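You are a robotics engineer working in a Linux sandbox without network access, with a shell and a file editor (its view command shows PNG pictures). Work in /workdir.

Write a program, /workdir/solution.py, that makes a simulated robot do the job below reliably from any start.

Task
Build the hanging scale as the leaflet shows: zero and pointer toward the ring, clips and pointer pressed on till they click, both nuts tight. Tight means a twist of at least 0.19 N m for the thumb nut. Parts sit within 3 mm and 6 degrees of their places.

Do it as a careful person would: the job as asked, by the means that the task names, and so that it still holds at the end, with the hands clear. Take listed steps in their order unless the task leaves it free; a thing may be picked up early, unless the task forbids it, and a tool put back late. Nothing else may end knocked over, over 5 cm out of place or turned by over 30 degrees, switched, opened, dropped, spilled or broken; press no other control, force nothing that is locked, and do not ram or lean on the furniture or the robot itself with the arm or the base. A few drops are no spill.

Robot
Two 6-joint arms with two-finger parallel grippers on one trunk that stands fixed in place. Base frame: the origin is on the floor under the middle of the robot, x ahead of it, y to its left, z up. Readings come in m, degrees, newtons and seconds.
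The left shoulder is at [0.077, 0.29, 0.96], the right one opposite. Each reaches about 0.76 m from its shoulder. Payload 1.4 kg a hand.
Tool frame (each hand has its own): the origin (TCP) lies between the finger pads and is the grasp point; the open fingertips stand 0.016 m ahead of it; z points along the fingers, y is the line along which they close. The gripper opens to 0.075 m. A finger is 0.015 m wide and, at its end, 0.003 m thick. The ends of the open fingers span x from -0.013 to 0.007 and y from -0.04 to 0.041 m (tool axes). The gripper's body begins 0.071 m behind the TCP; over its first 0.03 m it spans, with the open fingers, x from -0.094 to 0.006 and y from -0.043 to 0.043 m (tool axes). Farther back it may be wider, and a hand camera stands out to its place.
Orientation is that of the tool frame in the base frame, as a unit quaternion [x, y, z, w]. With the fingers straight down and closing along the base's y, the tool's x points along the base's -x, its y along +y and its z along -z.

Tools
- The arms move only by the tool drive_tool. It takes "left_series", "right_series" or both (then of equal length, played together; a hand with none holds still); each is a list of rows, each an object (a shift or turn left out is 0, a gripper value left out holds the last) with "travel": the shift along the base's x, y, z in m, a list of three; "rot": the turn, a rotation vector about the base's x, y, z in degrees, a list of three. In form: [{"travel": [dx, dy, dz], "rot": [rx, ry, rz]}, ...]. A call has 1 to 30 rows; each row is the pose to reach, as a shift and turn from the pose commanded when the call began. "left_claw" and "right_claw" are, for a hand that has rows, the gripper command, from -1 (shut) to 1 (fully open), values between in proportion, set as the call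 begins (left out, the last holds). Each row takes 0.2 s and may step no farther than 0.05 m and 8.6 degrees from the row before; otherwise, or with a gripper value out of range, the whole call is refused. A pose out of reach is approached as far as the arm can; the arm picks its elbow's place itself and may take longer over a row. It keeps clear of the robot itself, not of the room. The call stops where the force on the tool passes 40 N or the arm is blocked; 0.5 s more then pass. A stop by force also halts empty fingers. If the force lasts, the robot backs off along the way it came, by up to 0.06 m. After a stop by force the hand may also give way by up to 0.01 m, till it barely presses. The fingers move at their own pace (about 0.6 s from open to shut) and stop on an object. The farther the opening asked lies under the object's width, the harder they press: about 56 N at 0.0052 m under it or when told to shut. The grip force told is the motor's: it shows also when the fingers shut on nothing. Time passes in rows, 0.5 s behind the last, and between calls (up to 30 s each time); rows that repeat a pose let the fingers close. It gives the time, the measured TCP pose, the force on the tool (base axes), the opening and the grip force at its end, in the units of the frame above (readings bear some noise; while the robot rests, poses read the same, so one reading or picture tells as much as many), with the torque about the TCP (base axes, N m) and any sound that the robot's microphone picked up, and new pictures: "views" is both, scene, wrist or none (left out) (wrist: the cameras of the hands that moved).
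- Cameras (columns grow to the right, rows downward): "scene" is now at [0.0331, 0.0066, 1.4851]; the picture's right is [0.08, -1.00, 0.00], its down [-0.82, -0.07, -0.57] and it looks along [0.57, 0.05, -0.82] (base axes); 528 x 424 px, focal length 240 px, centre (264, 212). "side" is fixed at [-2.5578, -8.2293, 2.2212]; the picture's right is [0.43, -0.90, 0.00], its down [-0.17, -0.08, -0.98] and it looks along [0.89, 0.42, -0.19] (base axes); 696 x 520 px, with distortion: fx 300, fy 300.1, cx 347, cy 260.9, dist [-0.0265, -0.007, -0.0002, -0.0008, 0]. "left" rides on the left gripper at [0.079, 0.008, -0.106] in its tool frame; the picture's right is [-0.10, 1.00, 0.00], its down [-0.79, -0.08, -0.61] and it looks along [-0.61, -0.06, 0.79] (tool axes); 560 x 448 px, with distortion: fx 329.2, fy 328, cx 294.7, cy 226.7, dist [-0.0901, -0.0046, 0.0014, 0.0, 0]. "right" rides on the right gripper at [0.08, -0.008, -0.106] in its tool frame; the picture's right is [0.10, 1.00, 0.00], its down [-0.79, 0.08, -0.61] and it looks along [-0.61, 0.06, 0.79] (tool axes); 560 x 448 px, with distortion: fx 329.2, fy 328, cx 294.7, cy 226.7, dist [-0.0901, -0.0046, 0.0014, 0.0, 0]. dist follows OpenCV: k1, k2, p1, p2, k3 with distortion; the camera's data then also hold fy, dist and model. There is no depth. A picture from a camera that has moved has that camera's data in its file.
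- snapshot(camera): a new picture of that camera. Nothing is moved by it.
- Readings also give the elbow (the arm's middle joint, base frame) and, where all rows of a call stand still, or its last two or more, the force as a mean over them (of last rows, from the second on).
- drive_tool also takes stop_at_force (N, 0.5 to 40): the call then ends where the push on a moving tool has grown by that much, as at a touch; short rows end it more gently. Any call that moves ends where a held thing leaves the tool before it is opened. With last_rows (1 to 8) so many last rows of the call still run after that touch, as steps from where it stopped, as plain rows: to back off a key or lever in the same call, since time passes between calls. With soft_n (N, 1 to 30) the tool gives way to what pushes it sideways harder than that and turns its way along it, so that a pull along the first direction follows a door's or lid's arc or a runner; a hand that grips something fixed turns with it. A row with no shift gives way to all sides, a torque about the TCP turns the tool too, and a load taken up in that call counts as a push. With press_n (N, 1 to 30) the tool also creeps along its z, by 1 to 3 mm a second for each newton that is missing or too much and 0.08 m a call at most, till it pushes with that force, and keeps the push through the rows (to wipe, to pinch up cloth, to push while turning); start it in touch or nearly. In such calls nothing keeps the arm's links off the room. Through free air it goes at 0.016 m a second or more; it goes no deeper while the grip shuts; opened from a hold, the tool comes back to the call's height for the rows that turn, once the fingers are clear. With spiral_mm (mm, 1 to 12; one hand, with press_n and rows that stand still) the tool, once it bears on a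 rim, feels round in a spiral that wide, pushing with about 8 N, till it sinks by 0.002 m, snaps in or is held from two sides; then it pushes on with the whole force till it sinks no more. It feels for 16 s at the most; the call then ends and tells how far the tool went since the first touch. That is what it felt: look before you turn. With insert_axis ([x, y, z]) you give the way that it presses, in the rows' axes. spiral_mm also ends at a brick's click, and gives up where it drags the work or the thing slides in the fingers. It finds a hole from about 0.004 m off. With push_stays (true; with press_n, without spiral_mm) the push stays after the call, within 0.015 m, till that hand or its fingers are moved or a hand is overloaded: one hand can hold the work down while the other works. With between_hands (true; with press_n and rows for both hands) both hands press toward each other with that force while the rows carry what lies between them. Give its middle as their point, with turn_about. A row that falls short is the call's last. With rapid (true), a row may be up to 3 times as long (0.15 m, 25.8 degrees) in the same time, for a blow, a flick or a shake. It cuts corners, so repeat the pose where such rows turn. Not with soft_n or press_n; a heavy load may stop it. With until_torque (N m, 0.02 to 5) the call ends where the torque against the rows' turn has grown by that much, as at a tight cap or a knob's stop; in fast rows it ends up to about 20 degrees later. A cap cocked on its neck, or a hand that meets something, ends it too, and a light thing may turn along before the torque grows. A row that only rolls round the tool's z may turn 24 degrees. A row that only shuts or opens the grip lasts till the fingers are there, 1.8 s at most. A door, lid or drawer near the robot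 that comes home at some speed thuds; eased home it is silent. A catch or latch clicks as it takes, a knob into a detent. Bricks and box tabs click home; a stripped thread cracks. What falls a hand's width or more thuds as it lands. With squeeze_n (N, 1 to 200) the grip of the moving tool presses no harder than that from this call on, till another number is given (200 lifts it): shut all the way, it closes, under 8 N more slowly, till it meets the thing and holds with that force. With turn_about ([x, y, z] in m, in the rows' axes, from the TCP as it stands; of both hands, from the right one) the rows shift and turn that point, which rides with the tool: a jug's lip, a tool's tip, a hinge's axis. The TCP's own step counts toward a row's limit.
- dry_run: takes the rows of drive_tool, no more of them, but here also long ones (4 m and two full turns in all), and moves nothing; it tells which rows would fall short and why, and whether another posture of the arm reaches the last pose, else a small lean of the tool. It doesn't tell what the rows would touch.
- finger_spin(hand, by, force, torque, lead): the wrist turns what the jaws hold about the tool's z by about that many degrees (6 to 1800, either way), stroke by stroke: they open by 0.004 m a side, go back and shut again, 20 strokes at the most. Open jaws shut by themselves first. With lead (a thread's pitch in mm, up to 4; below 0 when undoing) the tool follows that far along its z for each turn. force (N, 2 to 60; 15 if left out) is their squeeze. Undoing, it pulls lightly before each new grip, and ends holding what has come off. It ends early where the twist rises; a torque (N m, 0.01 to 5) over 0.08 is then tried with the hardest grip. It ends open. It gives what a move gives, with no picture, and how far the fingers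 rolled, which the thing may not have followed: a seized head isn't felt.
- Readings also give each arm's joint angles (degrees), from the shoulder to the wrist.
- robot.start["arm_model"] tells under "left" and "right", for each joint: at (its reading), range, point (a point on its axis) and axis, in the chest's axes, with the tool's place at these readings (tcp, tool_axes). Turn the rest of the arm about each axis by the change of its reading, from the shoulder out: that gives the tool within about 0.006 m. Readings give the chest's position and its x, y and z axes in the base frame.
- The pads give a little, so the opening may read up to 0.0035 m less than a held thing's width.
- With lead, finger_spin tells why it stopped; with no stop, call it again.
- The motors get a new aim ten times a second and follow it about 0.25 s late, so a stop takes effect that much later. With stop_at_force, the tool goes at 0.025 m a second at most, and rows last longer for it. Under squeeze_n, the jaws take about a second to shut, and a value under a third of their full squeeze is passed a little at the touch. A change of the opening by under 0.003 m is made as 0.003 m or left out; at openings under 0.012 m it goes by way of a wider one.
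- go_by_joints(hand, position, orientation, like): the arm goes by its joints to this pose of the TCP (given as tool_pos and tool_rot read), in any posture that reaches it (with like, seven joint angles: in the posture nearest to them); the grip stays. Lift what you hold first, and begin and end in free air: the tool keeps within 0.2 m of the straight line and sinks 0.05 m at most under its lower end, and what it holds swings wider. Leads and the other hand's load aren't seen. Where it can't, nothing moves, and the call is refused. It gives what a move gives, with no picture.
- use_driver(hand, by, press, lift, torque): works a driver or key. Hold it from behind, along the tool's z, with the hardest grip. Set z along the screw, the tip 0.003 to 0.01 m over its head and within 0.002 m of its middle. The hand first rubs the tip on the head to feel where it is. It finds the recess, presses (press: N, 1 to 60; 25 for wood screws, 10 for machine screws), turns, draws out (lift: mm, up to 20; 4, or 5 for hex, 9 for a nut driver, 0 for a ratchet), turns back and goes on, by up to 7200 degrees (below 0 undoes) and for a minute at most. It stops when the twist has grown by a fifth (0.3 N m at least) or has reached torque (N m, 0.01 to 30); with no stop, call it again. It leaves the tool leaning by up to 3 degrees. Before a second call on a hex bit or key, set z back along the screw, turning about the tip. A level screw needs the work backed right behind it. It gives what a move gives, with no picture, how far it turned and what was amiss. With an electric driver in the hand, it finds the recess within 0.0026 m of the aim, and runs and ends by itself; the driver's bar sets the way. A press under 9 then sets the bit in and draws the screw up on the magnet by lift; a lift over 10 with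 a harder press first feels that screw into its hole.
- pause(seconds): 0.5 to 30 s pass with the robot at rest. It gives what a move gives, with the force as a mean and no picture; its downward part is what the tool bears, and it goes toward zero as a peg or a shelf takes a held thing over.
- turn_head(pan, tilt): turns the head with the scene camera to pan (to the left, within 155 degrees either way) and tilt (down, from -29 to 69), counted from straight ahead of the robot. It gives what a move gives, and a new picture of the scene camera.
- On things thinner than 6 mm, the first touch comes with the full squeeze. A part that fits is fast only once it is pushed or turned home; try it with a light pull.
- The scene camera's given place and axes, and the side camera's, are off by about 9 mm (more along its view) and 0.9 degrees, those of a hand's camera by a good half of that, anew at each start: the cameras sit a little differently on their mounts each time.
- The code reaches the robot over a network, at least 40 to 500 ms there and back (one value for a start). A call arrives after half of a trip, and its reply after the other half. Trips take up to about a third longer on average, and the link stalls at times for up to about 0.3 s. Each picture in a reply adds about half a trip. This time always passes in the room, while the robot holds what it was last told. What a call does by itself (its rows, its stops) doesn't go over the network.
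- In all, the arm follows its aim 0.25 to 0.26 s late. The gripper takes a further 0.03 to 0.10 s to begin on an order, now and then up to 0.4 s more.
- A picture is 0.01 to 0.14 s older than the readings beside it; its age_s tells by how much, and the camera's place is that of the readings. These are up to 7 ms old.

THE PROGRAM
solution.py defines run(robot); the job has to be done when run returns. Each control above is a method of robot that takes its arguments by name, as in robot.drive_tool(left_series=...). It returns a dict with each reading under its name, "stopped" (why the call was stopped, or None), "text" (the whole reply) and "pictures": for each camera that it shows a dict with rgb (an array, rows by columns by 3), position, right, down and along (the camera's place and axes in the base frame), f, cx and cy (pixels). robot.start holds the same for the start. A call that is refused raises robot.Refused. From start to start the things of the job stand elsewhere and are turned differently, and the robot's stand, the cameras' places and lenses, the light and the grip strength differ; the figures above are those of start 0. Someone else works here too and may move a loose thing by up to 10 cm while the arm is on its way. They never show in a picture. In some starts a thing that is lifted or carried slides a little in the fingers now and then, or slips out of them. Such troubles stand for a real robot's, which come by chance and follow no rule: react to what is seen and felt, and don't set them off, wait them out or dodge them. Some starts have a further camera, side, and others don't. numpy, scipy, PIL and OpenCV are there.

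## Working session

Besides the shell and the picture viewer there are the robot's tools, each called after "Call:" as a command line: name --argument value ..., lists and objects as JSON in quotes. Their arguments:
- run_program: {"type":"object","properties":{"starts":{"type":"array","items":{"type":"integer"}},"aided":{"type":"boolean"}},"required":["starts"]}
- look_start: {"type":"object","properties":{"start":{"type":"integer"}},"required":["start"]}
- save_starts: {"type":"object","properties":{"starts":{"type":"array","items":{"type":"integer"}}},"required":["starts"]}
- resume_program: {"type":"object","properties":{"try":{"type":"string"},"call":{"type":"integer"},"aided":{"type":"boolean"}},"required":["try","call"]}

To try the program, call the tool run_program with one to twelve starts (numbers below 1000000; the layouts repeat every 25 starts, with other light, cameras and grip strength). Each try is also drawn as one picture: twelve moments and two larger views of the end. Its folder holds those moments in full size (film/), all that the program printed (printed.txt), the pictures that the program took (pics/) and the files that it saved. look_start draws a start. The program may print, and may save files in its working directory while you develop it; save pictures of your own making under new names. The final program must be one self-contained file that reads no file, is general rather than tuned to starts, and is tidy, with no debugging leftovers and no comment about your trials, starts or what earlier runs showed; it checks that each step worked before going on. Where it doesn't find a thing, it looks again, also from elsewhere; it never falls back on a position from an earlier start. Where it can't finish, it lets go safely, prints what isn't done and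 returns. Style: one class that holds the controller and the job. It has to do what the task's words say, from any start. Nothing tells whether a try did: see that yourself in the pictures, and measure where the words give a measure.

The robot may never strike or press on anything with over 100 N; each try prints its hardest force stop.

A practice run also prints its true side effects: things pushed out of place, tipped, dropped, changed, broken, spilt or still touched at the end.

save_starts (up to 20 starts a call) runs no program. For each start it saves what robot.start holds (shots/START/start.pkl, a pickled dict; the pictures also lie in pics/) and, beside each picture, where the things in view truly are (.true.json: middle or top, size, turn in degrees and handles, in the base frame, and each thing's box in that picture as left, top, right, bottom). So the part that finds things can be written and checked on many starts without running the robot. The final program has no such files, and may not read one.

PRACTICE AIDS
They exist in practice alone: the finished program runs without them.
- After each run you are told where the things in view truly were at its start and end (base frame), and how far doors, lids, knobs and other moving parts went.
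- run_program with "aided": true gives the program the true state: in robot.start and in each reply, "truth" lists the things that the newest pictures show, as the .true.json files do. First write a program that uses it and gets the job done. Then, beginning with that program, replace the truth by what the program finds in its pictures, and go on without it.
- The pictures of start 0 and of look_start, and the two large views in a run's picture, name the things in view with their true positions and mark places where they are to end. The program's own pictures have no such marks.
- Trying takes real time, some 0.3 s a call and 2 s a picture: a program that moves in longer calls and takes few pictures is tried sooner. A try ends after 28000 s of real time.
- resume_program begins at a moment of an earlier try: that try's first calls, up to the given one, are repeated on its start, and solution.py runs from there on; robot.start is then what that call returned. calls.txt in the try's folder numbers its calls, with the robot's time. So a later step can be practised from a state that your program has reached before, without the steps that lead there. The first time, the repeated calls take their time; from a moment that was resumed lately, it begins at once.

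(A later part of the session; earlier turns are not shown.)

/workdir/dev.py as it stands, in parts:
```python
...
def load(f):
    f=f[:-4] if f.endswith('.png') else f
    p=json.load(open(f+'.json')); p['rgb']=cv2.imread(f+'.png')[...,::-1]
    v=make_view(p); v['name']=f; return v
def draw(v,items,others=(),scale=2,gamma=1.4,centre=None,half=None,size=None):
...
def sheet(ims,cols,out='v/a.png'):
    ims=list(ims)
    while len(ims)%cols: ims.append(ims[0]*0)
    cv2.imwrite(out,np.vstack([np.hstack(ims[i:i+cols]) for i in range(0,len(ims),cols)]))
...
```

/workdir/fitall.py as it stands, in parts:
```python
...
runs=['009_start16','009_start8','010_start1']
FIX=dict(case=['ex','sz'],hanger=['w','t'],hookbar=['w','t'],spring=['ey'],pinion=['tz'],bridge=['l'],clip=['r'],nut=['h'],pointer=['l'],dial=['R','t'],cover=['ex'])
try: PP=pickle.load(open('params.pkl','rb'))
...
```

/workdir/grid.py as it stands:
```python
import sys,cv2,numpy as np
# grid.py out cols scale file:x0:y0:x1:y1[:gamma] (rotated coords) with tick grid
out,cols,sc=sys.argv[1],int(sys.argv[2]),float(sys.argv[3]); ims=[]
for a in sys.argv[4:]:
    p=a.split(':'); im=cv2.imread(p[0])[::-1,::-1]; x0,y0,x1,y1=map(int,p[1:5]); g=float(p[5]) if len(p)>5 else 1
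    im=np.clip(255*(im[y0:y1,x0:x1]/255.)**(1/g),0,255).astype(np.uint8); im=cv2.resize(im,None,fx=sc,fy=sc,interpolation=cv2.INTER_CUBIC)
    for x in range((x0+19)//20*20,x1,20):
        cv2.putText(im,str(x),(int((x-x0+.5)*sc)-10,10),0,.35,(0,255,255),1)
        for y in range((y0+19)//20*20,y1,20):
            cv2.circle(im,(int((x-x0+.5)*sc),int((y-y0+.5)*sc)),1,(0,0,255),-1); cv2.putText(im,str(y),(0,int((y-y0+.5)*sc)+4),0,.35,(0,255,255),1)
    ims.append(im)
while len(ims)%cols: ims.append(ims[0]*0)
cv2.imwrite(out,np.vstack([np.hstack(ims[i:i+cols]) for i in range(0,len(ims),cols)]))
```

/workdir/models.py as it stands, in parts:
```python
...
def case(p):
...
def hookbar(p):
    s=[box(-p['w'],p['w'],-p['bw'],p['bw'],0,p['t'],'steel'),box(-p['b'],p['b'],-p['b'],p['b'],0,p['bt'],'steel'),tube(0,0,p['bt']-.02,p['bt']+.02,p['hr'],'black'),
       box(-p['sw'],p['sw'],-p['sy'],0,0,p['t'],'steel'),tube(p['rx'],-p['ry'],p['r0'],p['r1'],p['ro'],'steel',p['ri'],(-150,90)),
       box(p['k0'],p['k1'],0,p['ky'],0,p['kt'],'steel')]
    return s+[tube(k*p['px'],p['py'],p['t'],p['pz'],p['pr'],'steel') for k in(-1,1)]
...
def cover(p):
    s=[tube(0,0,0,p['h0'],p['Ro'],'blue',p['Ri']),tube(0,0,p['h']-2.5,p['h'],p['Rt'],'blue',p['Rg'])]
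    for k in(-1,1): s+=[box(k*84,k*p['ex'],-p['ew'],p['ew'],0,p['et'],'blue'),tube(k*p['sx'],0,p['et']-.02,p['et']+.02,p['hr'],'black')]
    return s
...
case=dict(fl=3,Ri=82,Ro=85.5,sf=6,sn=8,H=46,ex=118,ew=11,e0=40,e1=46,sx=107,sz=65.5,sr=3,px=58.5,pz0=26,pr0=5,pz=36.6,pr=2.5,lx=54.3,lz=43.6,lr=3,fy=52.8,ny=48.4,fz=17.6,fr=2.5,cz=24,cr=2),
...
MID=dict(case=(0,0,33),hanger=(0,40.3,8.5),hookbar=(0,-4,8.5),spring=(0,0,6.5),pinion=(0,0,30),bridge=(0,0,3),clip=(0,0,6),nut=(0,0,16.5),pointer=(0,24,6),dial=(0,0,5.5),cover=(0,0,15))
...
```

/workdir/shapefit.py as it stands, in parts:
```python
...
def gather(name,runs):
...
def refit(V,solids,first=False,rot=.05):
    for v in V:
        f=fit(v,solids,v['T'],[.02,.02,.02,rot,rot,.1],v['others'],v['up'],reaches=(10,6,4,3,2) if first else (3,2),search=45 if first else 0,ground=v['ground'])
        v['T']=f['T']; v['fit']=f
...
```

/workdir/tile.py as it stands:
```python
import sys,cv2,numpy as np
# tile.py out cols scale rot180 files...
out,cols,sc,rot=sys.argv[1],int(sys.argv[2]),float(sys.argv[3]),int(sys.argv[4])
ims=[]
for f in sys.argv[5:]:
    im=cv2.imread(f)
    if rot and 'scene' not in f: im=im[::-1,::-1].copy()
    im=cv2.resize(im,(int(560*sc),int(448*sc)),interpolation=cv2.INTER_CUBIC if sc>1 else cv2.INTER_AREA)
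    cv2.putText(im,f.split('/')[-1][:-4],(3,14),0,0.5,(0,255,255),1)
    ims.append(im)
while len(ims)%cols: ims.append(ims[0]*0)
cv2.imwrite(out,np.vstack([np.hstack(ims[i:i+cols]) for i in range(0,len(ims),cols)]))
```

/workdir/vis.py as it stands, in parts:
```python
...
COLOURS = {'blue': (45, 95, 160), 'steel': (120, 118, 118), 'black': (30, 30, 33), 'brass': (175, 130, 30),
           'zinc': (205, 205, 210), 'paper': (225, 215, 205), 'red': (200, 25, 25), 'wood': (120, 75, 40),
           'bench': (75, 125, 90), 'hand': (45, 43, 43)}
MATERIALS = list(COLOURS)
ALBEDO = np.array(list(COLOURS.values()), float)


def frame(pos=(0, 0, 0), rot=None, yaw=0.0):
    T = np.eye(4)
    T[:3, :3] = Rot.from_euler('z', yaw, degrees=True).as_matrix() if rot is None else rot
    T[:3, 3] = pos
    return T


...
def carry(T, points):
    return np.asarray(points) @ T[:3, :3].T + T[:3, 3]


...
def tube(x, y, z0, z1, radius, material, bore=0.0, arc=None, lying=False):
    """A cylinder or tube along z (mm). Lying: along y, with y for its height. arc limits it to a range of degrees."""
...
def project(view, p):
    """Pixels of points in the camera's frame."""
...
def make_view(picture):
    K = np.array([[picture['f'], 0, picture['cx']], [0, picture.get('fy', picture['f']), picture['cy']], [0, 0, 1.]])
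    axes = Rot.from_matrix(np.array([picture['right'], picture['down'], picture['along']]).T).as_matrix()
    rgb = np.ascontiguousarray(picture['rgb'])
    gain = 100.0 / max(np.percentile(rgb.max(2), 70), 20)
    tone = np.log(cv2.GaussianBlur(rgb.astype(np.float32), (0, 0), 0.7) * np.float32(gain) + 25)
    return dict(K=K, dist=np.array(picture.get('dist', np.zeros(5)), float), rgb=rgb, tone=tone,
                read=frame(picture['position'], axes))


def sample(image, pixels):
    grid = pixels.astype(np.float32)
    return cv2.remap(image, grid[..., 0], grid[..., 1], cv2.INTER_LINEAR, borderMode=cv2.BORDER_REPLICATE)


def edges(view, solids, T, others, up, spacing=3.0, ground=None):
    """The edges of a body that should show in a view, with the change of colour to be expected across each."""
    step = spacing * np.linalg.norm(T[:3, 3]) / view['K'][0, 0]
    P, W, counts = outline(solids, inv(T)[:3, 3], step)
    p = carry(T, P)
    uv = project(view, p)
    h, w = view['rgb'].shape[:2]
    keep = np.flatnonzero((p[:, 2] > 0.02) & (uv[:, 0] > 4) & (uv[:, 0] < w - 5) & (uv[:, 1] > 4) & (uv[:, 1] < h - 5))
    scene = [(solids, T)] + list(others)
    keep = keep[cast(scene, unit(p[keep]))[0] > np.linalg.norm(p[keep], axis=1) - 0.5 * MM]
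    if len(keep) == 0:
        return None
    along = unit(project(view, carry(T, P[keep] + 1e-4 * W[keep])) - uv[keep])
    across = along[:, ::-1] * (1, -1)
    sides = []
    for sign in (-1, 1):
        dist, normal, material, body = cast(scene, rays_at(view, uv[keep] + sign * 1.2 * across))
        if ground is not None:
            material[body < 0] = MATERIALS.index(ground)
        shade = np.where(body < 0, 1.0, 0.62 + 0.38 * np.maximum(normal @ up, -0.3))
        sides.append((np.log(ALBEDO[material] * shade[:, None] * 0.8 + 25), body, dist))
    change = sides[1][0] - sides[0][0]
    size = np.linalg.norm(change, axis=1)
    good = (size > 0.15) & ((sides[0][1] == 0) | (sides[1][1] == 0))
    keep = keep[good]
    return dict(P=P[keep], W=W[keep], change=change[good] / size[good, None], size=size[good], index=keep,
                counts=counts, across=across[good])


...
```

View /workdir/v/a.png

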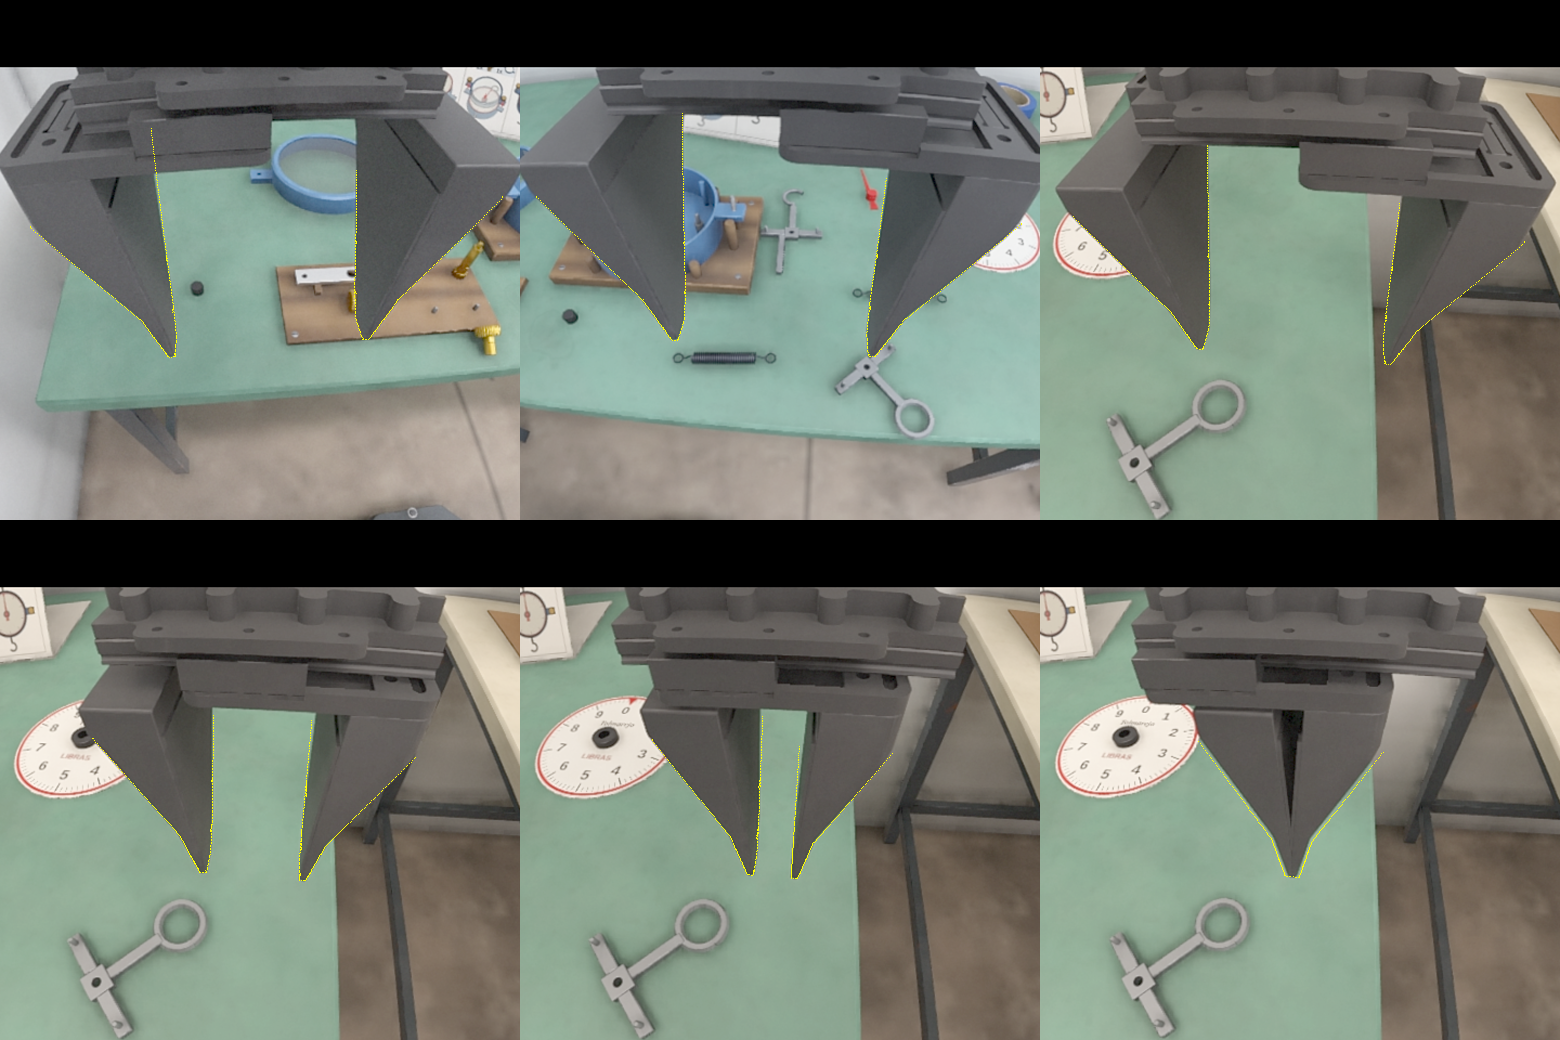

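```bash
cd /workdir
cat > t.py <<'E'
from shapefit import *
PP=pickle.load(open('params.pkl','rb')); ims=[]
for name in('hookbar','spring','cover'):
    V=gather(name,['009_start16','009_start8','010_start1']); print(name,len(V),[v['rec']['thing'] for v in V[:1]])
    refit(V,getattr(M,name)(PP[name]),True,.02)
    for v in (V[0],V[len(V)//3],V[2*len(V)//3],V[-1]):
        c=project(v,carry(v['T'],np.array(M.MID[name])*MM)); ims.append(draw(v,[],size=480,centre=c,half={'hookbar':170,'spring':130,'cover':230}[name],gamma=1.8))
sheet(ims,4)
E
python t.py
```

```text
hookbar 14 [{'name': 'hook bar', 'centre': [0.672, -0.265, 0.748], 'size': [0.082, 0.161, 0.017], 'yaw': 120.0, 'tilt': 0, 'foot_top_z': [0.74, 0.757]}]
spring 12 [{'name': 'coil spring', 'centre': [0.416, 0.034, 0.746], 'size': [0.013, 0.111, 0.013], 'yaw': -84.0, 'tilt': 0, 'foot_top_z': [0.74, 0.753]}]
cover 7 [{'name': 'glazed cover', 'centre': [0.686, 0.278, 0.755], 'size': [0.238, 0.172, 0.03], 'yaw': 88.0, 'tilt': 0, 'foot_top_z': [0.74, 0.77]}]
```

View /workdir/v/a.png

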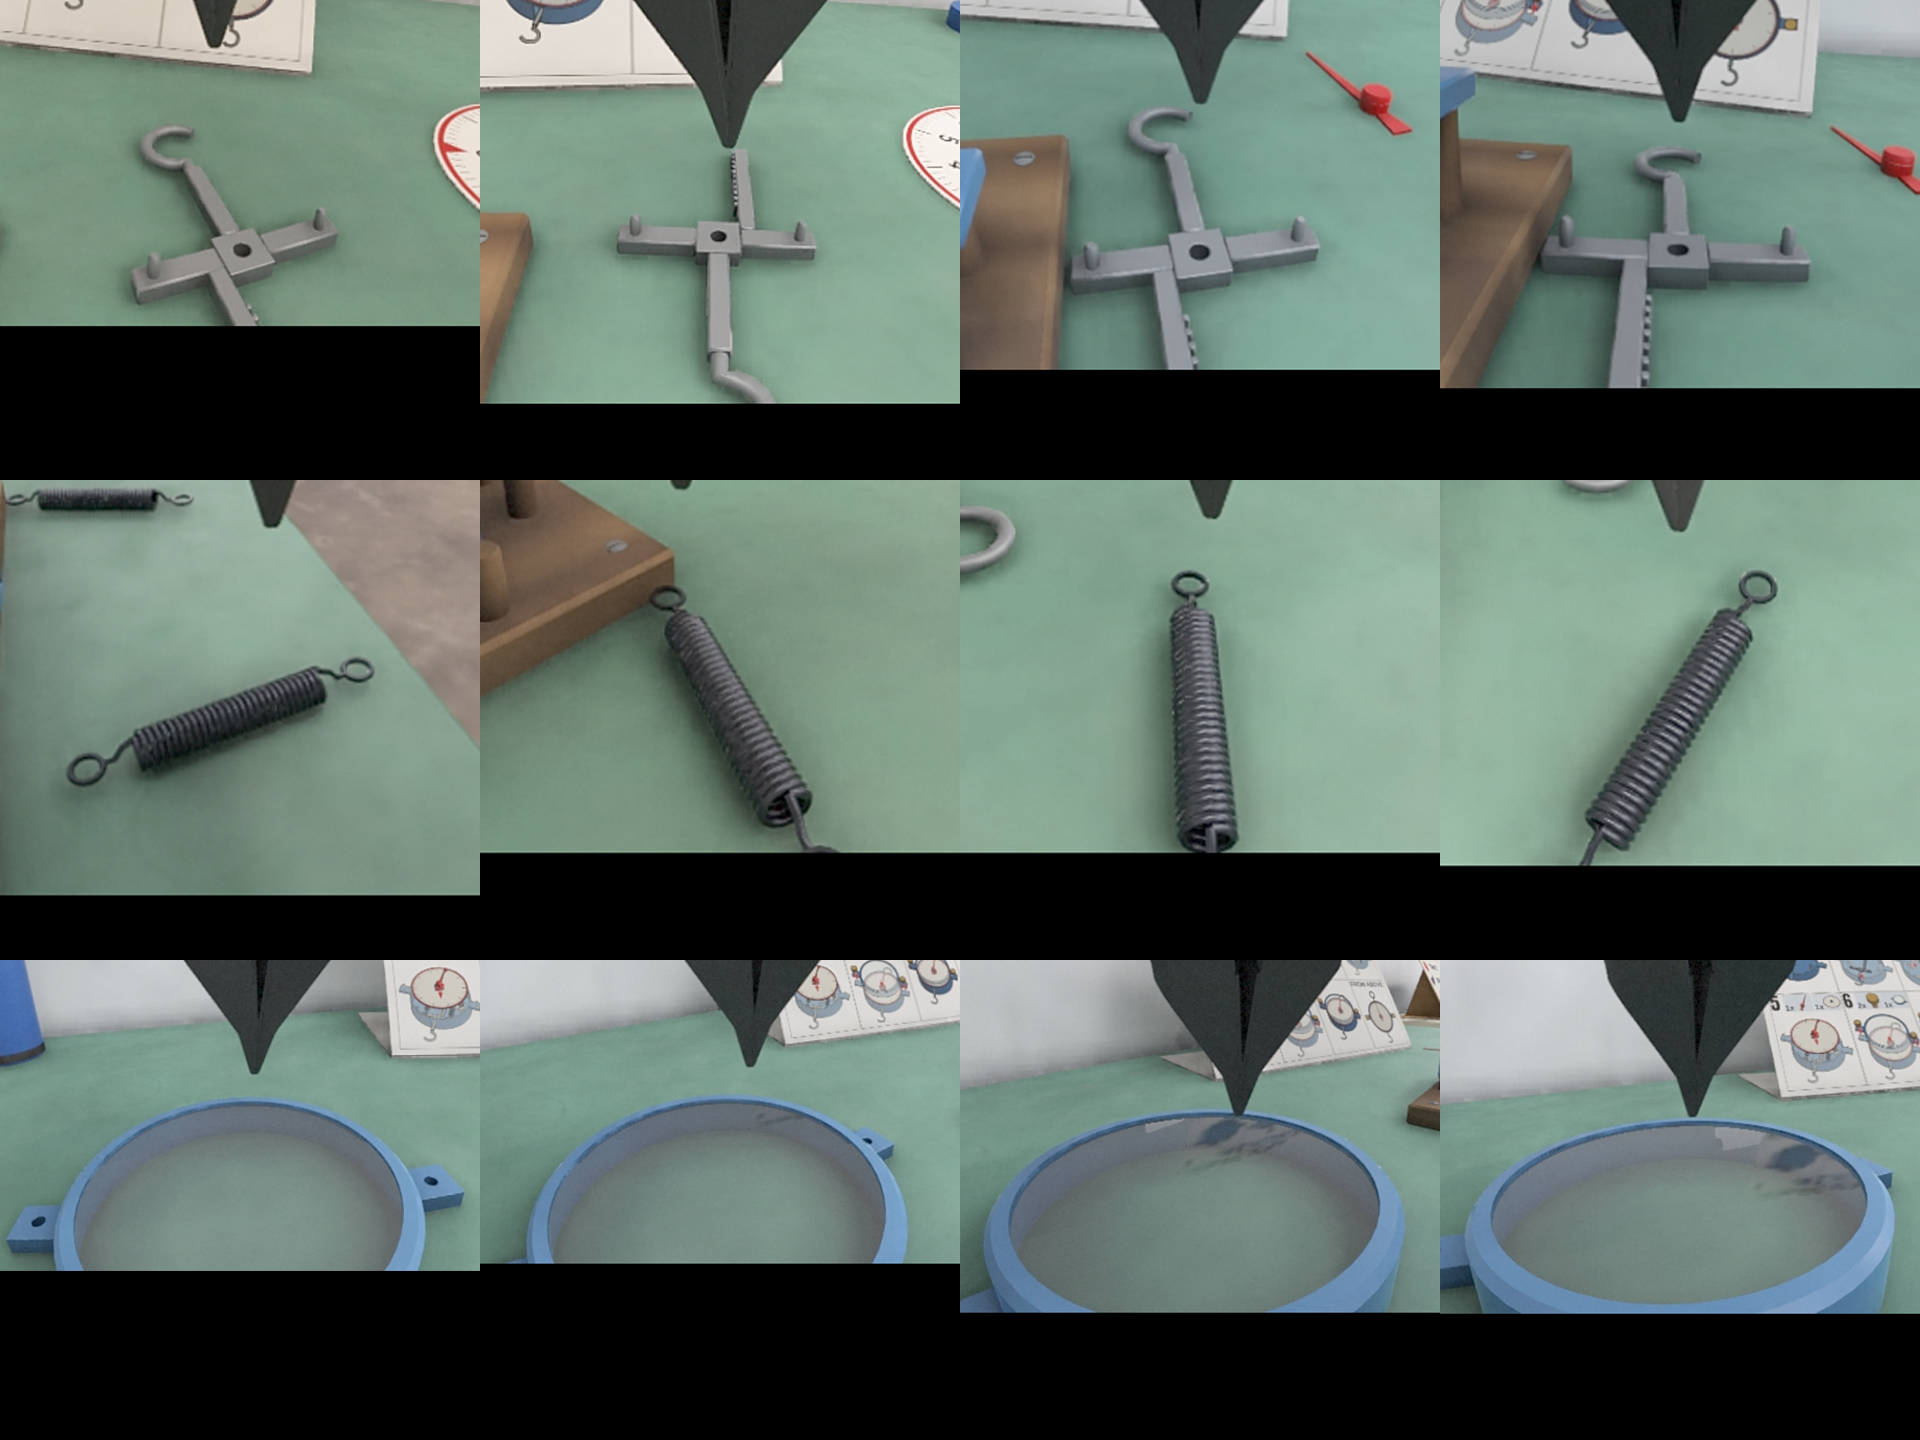

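```bash
cd /workdir; python - <<'E'
import re,pickle
s=open('models.py').read()
s=s.replace("(-150,90))","(-120,90))")
s=s.replace("tube(0,0,p['h']-2.5,p['h'],p['Rt'],'blue',p['Rg'])]","tube(0,0,p['h0'],p['h'],p['Rt'],'blue',p['Rg']),tube(0,0,p['hg']-.1,p['hg'],p['Rg'],'glass')]")
open('models.py','w').write(s)
s=open('vis.py').read()
s=s.replace("'hand': (45, 43, 43)}","'hand': (45, 43, 43), 'glass': (105, 120, 105)}")
open('vis.py','w').write(s)
PP=pickle.load(open('params.pkl','rb'))
PP['spring'].update(e0=6,e1=7,l=34,ro=5.5,ri=3.6)
PP['hookbar'].update(rx=0,ry=69,ro=15.5,ri=10,r0=1.5,r1=4.5,sy=51)
PP['hanger'].update(r0=1.5,r1=4.5)
PP['cover'].update(Ri=78,Rg=78,hg=28.5,sx=106,ew=12)
pickle.dump(PP,open('params.pkl','wb'))
E
sed -i "s/cover=\['ex'\]/cover=['ex','Ri','h']/" fitall.py; python fitall.py hookbar hanger spring cover
```

```text
hookbar 14: bw=5.27 b=9.48 bt=6.54 hr=3.17 sw=4.05 sy=50.63 rx=1.09 ry=69.18 ro=14.81 ri=10.56 r0=0.93 r1=3.20 k0=7.48 k1=15.89 ky=74.82? kt=6.18 px=33.90 py=-0.37 pz=15.20 pr=1.92
    [0.7  0.67 0.69 0.73 0.75 0.7  0.74 0.71 0.61 0.7  0.67 0.64 0.63 0.66]
hanger 8: bw=4.87 b=8.94 bt=6.55 hr=3.27 sw=3.98 ry=68.01 ro=18.76 ri=11.87 r0=-0.64 r1=5.97 px=34.04 py=0.13 pz=16.51 pr=2.01
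    [0.72 0.61 0.7  0.78 0.7  0.73 0.68 0.78]
spring 12: r=6.55 l=33.57 e0=6.22 e1=6.22 ro=6.15 ri=3.99
    [0.91 0.96 0.86 0.85 0.69 0.9  0.82 0.96 0.46 0.96 0.62 0.92]
cover 7: h0=26.37 Ro=86.42 Rt=83.37 Rg=76.76 ew=12.17 et=9.62 sx=106.04 hr=3.35 hg=26.39
    [0.83 0.76 0.84 0.84 0.91 0.88 0.85]
```

View /workdir/v/a.png

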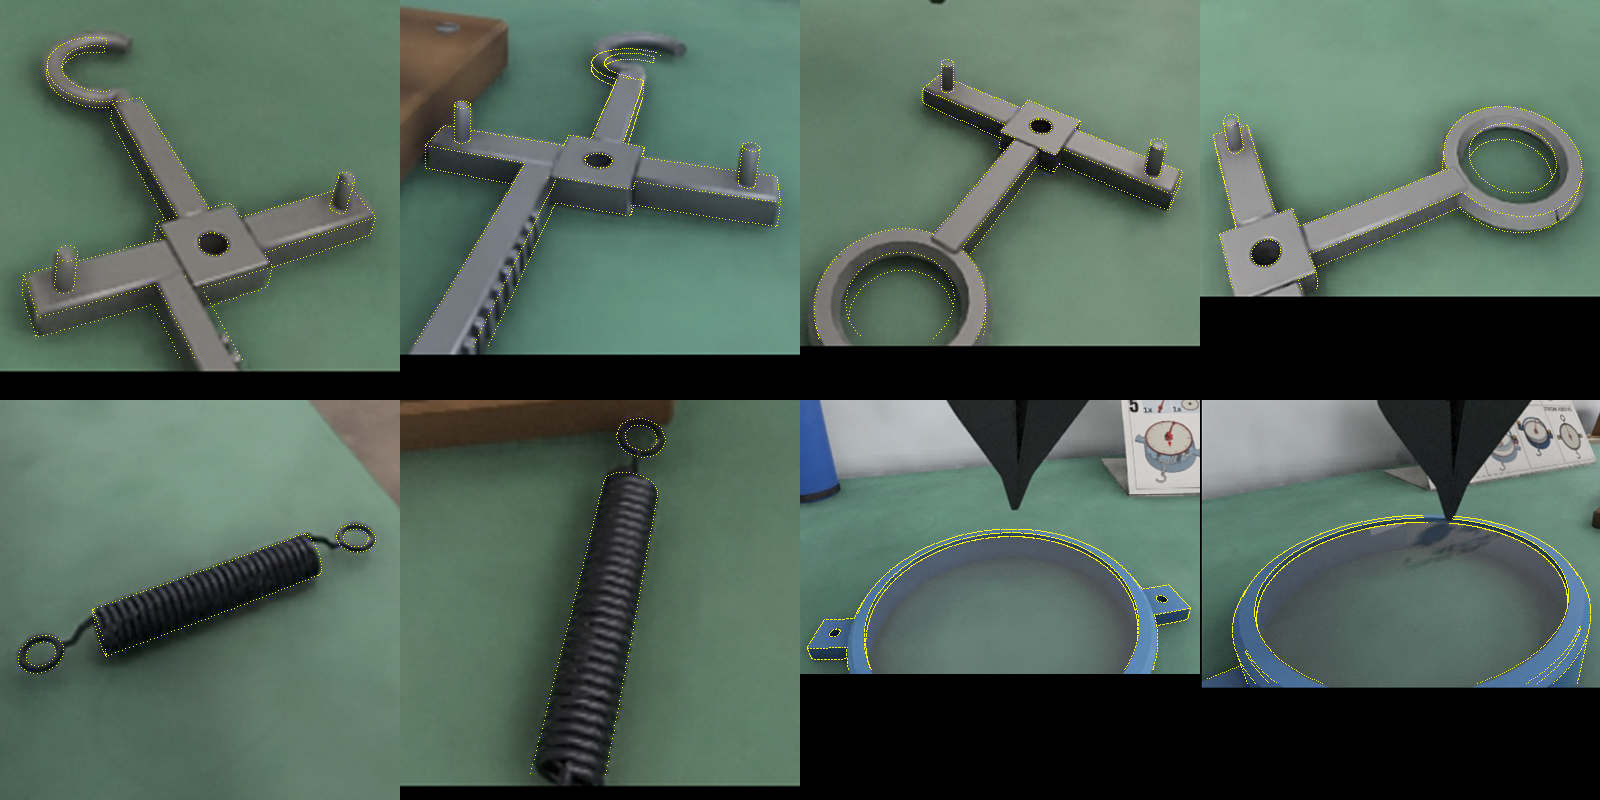

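```bash
cd /workdir; python - <<'E'
import re,pickle
s=open('vis.py').read()
s=s.replace("ALBEDO = np.array(list(COLOURS.values()), float)","ALBEDO = np.array(list(COLOURS.values()), float)\nHUE_FIRST = np.float32(2.0 * np.eye(3) - (2.0 - 0.7) / 3)")
s=s.replace("* np.float32(gain) + 25)","* np.float32(gain) + 25) @ HUE_FIRST")
s=s.replace("change = sides[1][0] - sides[0][0]","change = (sides[1][0] - sides[0][0]) @ HUE_FIRST")
open('vis.py','w').write(s)
PP=pickle.load(open('params.pkl','rb'))
PP['hookbar'].update(rx=0,ry=70,ro=15.5,ri=10.5,r0=1.5,r1=4.5,sy=51,b=9,bw=5,k0=8,k1=15,px=34,py=0,pz=16.5)
PP['hanger'].update(r0=1.5,r1=4.5,ro=18,ri=12)
PP['spring'].update(e0=6.,e1=7)
pickle.dump(PP,open('params.pkl','wb'))
import json
seen=set()
for t in json.load(open('shots/3/pics/000_scene.true.json'))['things'] if isinstance(json.load(open('shots/3/pics/000_scene.true.json')),dict) else json.load(open('shots/3/pics/000_scene.true.json')):
    print(t['name'],t['size'])
E
python fitall.py hookbar hanger spring case
```

```text
ring hanger [0.082, 0.099, 0.018]
hook bar [0.082, 0.161, 0.017]
coil spring [0.013, 0.111, 0.013]
coil spring [0.013, 0.111, 0.013]
brass pinion [0.015, 0.015, 0.06]
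bearing bridge [0.136, 0.02, 0.006]
scale dial [0.161, 0.161, 0.011]
glazed cover [0.238, 0.172, 0.03]
scale pointer [0.016, 0.092, 0.012]
push clip [0.016, 0.016, 0.012]
thumb nut [0.026, 0.026, 0.033]
push clip [0.016, 0.016, 0.012]
thumb nut [0.026, 0.026, 0.033]
scale case [0.236, 0.171, 0.066]
hookbar 14: bw=5.15 b=9.16 bt=6.57 hr=3.15 sw=4.16 sy=51.68 rx=0.17 ry=73.78 ro=17.54 ri=11.66 r0=0.32 r1=3.75 k0=9.17 k1=16.01 ky=74.27? kt=6.45 px=33.86 py=-0.29 pz=15.13 pr=1.98
    [0.91 0.92 0.93 0.85 0.79 0.84 0.75 0.85 0.47 0.86 0.85 0.27 0.73 0.56]
hanger 8: bw=4.93 b=8.97 bt=6.50 hr=3.29 sw=4.03 ry=68.12 ro=18.84 ri=12.00 r0=2.62 r1=6.01 px=34.13 py=-0.03 pz=14.83 pr=1.98
    [0.72 0.67 0.71 0.79 0.7  0.78 0.7  0.78]
spring 12: r=6.59 l=33.66 e0=6.32? e1=6.32? ro=6.18 ri=3.99
    [0.9  0.96 0.86 0.88 0.96 0.5  0.82 0.96 0.97 0.96 0.92 0.93]
case 14: fl=2.08 Ri=81.75 Ro=85.42 sf=6.61 sn=7.85? H=43.85 ew=12.38 e0=37.63 e1=43.18 sx=106.20 sr=2.82 px=57.96 pz0=19.86 pr0=5.73 pz=32.41 pr=2.94 lx=53.99 lz=39.80 lr=3.32 fy=52.14 ny=48.27 fz=14.54 fr=2.14 cz=21.38 cr=1.92
    [0.74 0.77 0.76 0.73 0.76 0.8  0.79 0.81 0.77 0.71 0.8  0.77 0.72 0.74]
```

View /workdir/v/a.png

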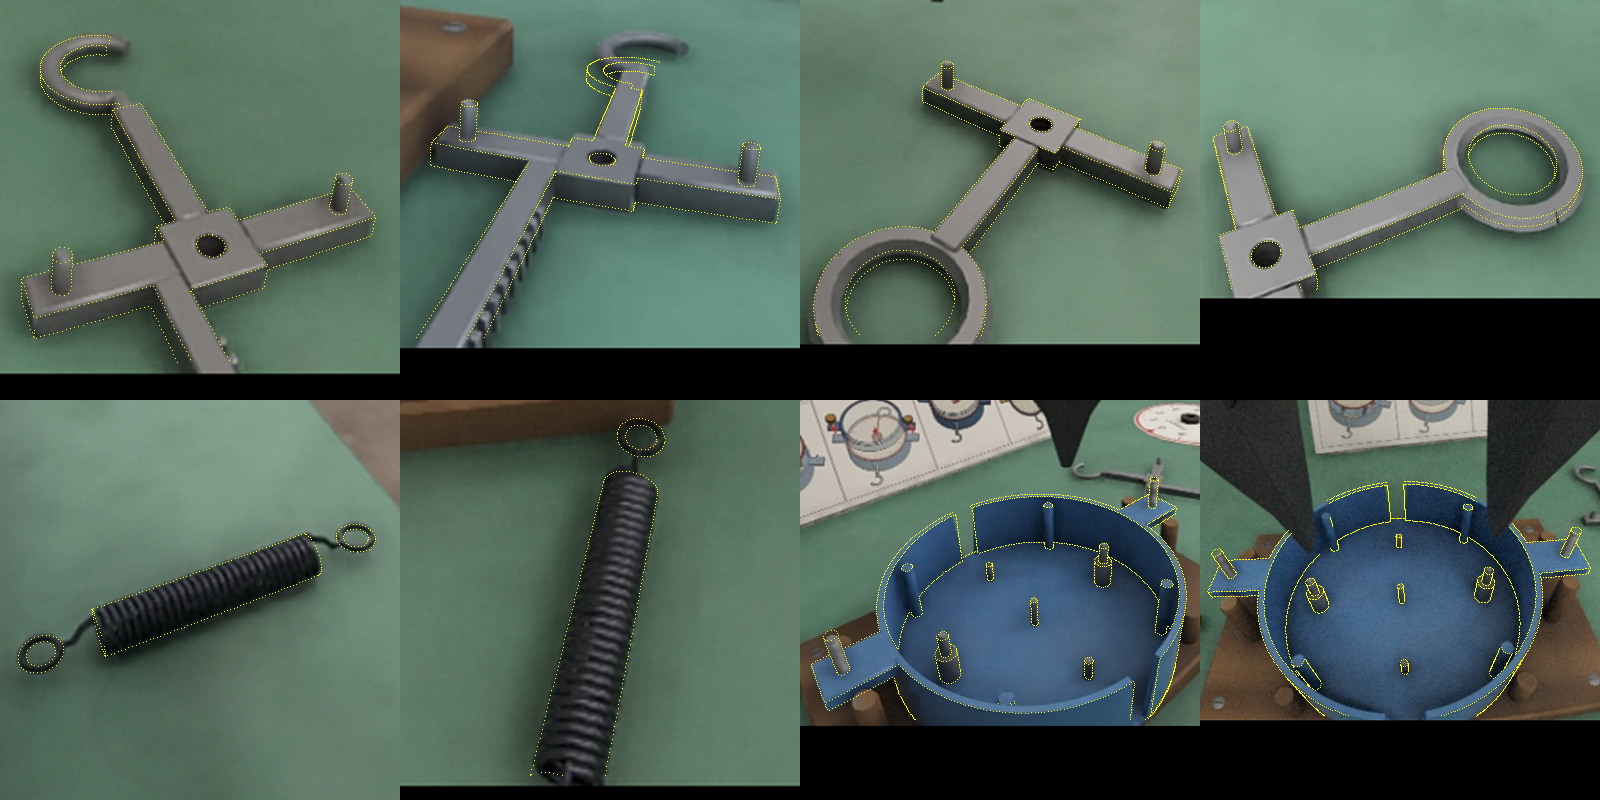

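```bash
cd /workdir; cat > t.py <<'E'
from shapefit import *
PP=pickle.load(open('params.pkl','rb'))
p=PP['case']
if p['H']<45:
    for k in 'fl H e0 e1 pz0 pz lz fz cz'.split(): p[k]+=3.1
    pickle.dump(PP,open('params.pkl','wb'))
def ortho(v,T,z,x0,x1,y0,y1,s=2):
    # T: pose of a level frame in the camera; up in picture = +x, left = +y
    X,Y=np.meshgrid(np.arange(x1,x0,-1/s),np.arange(y1,y0,-1/s),indexing='ij')
    uv=project(v,carry(T,np.stack([X,Y,X*0+z],-1)*MM)); im=sample(v['rgb'][...,::-1].copy(),uv)
    im=(255*(im/255.)**(1/1.6)).astype(np.uint8)
    for x in range(-400,400,20):
        for y in range(-400,600,20):
            c=(int((y1-y)*s),int((x1-x)*s)); cv2.circle(im,c,2 if x%100==0 and y%100==0 else 1,(0,255,255),-1)
        cv2.putText(im,str(x),(0,int((x1-x)*s)+4),0,.35,(0,255,255),1)
    for y in range(-400,600,40): cv2.putText(im,str(y),(int((y1-y)*s)-10,10),0,.35,(0,255,255),1)
    return im
S=M.case(p); V=gather('case',['011_start16']); V=V[0:40:5]; refit(V,S,True); refit(V,S)
sheet([ortho(v,v['T']@frame(yaw=90),0,-120,120,-170,170,1.5) for v in V[:6]],3)
E
python t.py; python tile.py v/b.png 3 1 1 runs/008_start18/pics/{018_left,021_left,019_left}.png runs/006_start18/pics/{019,020,017}_left.png
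```

```text
(no output)
```

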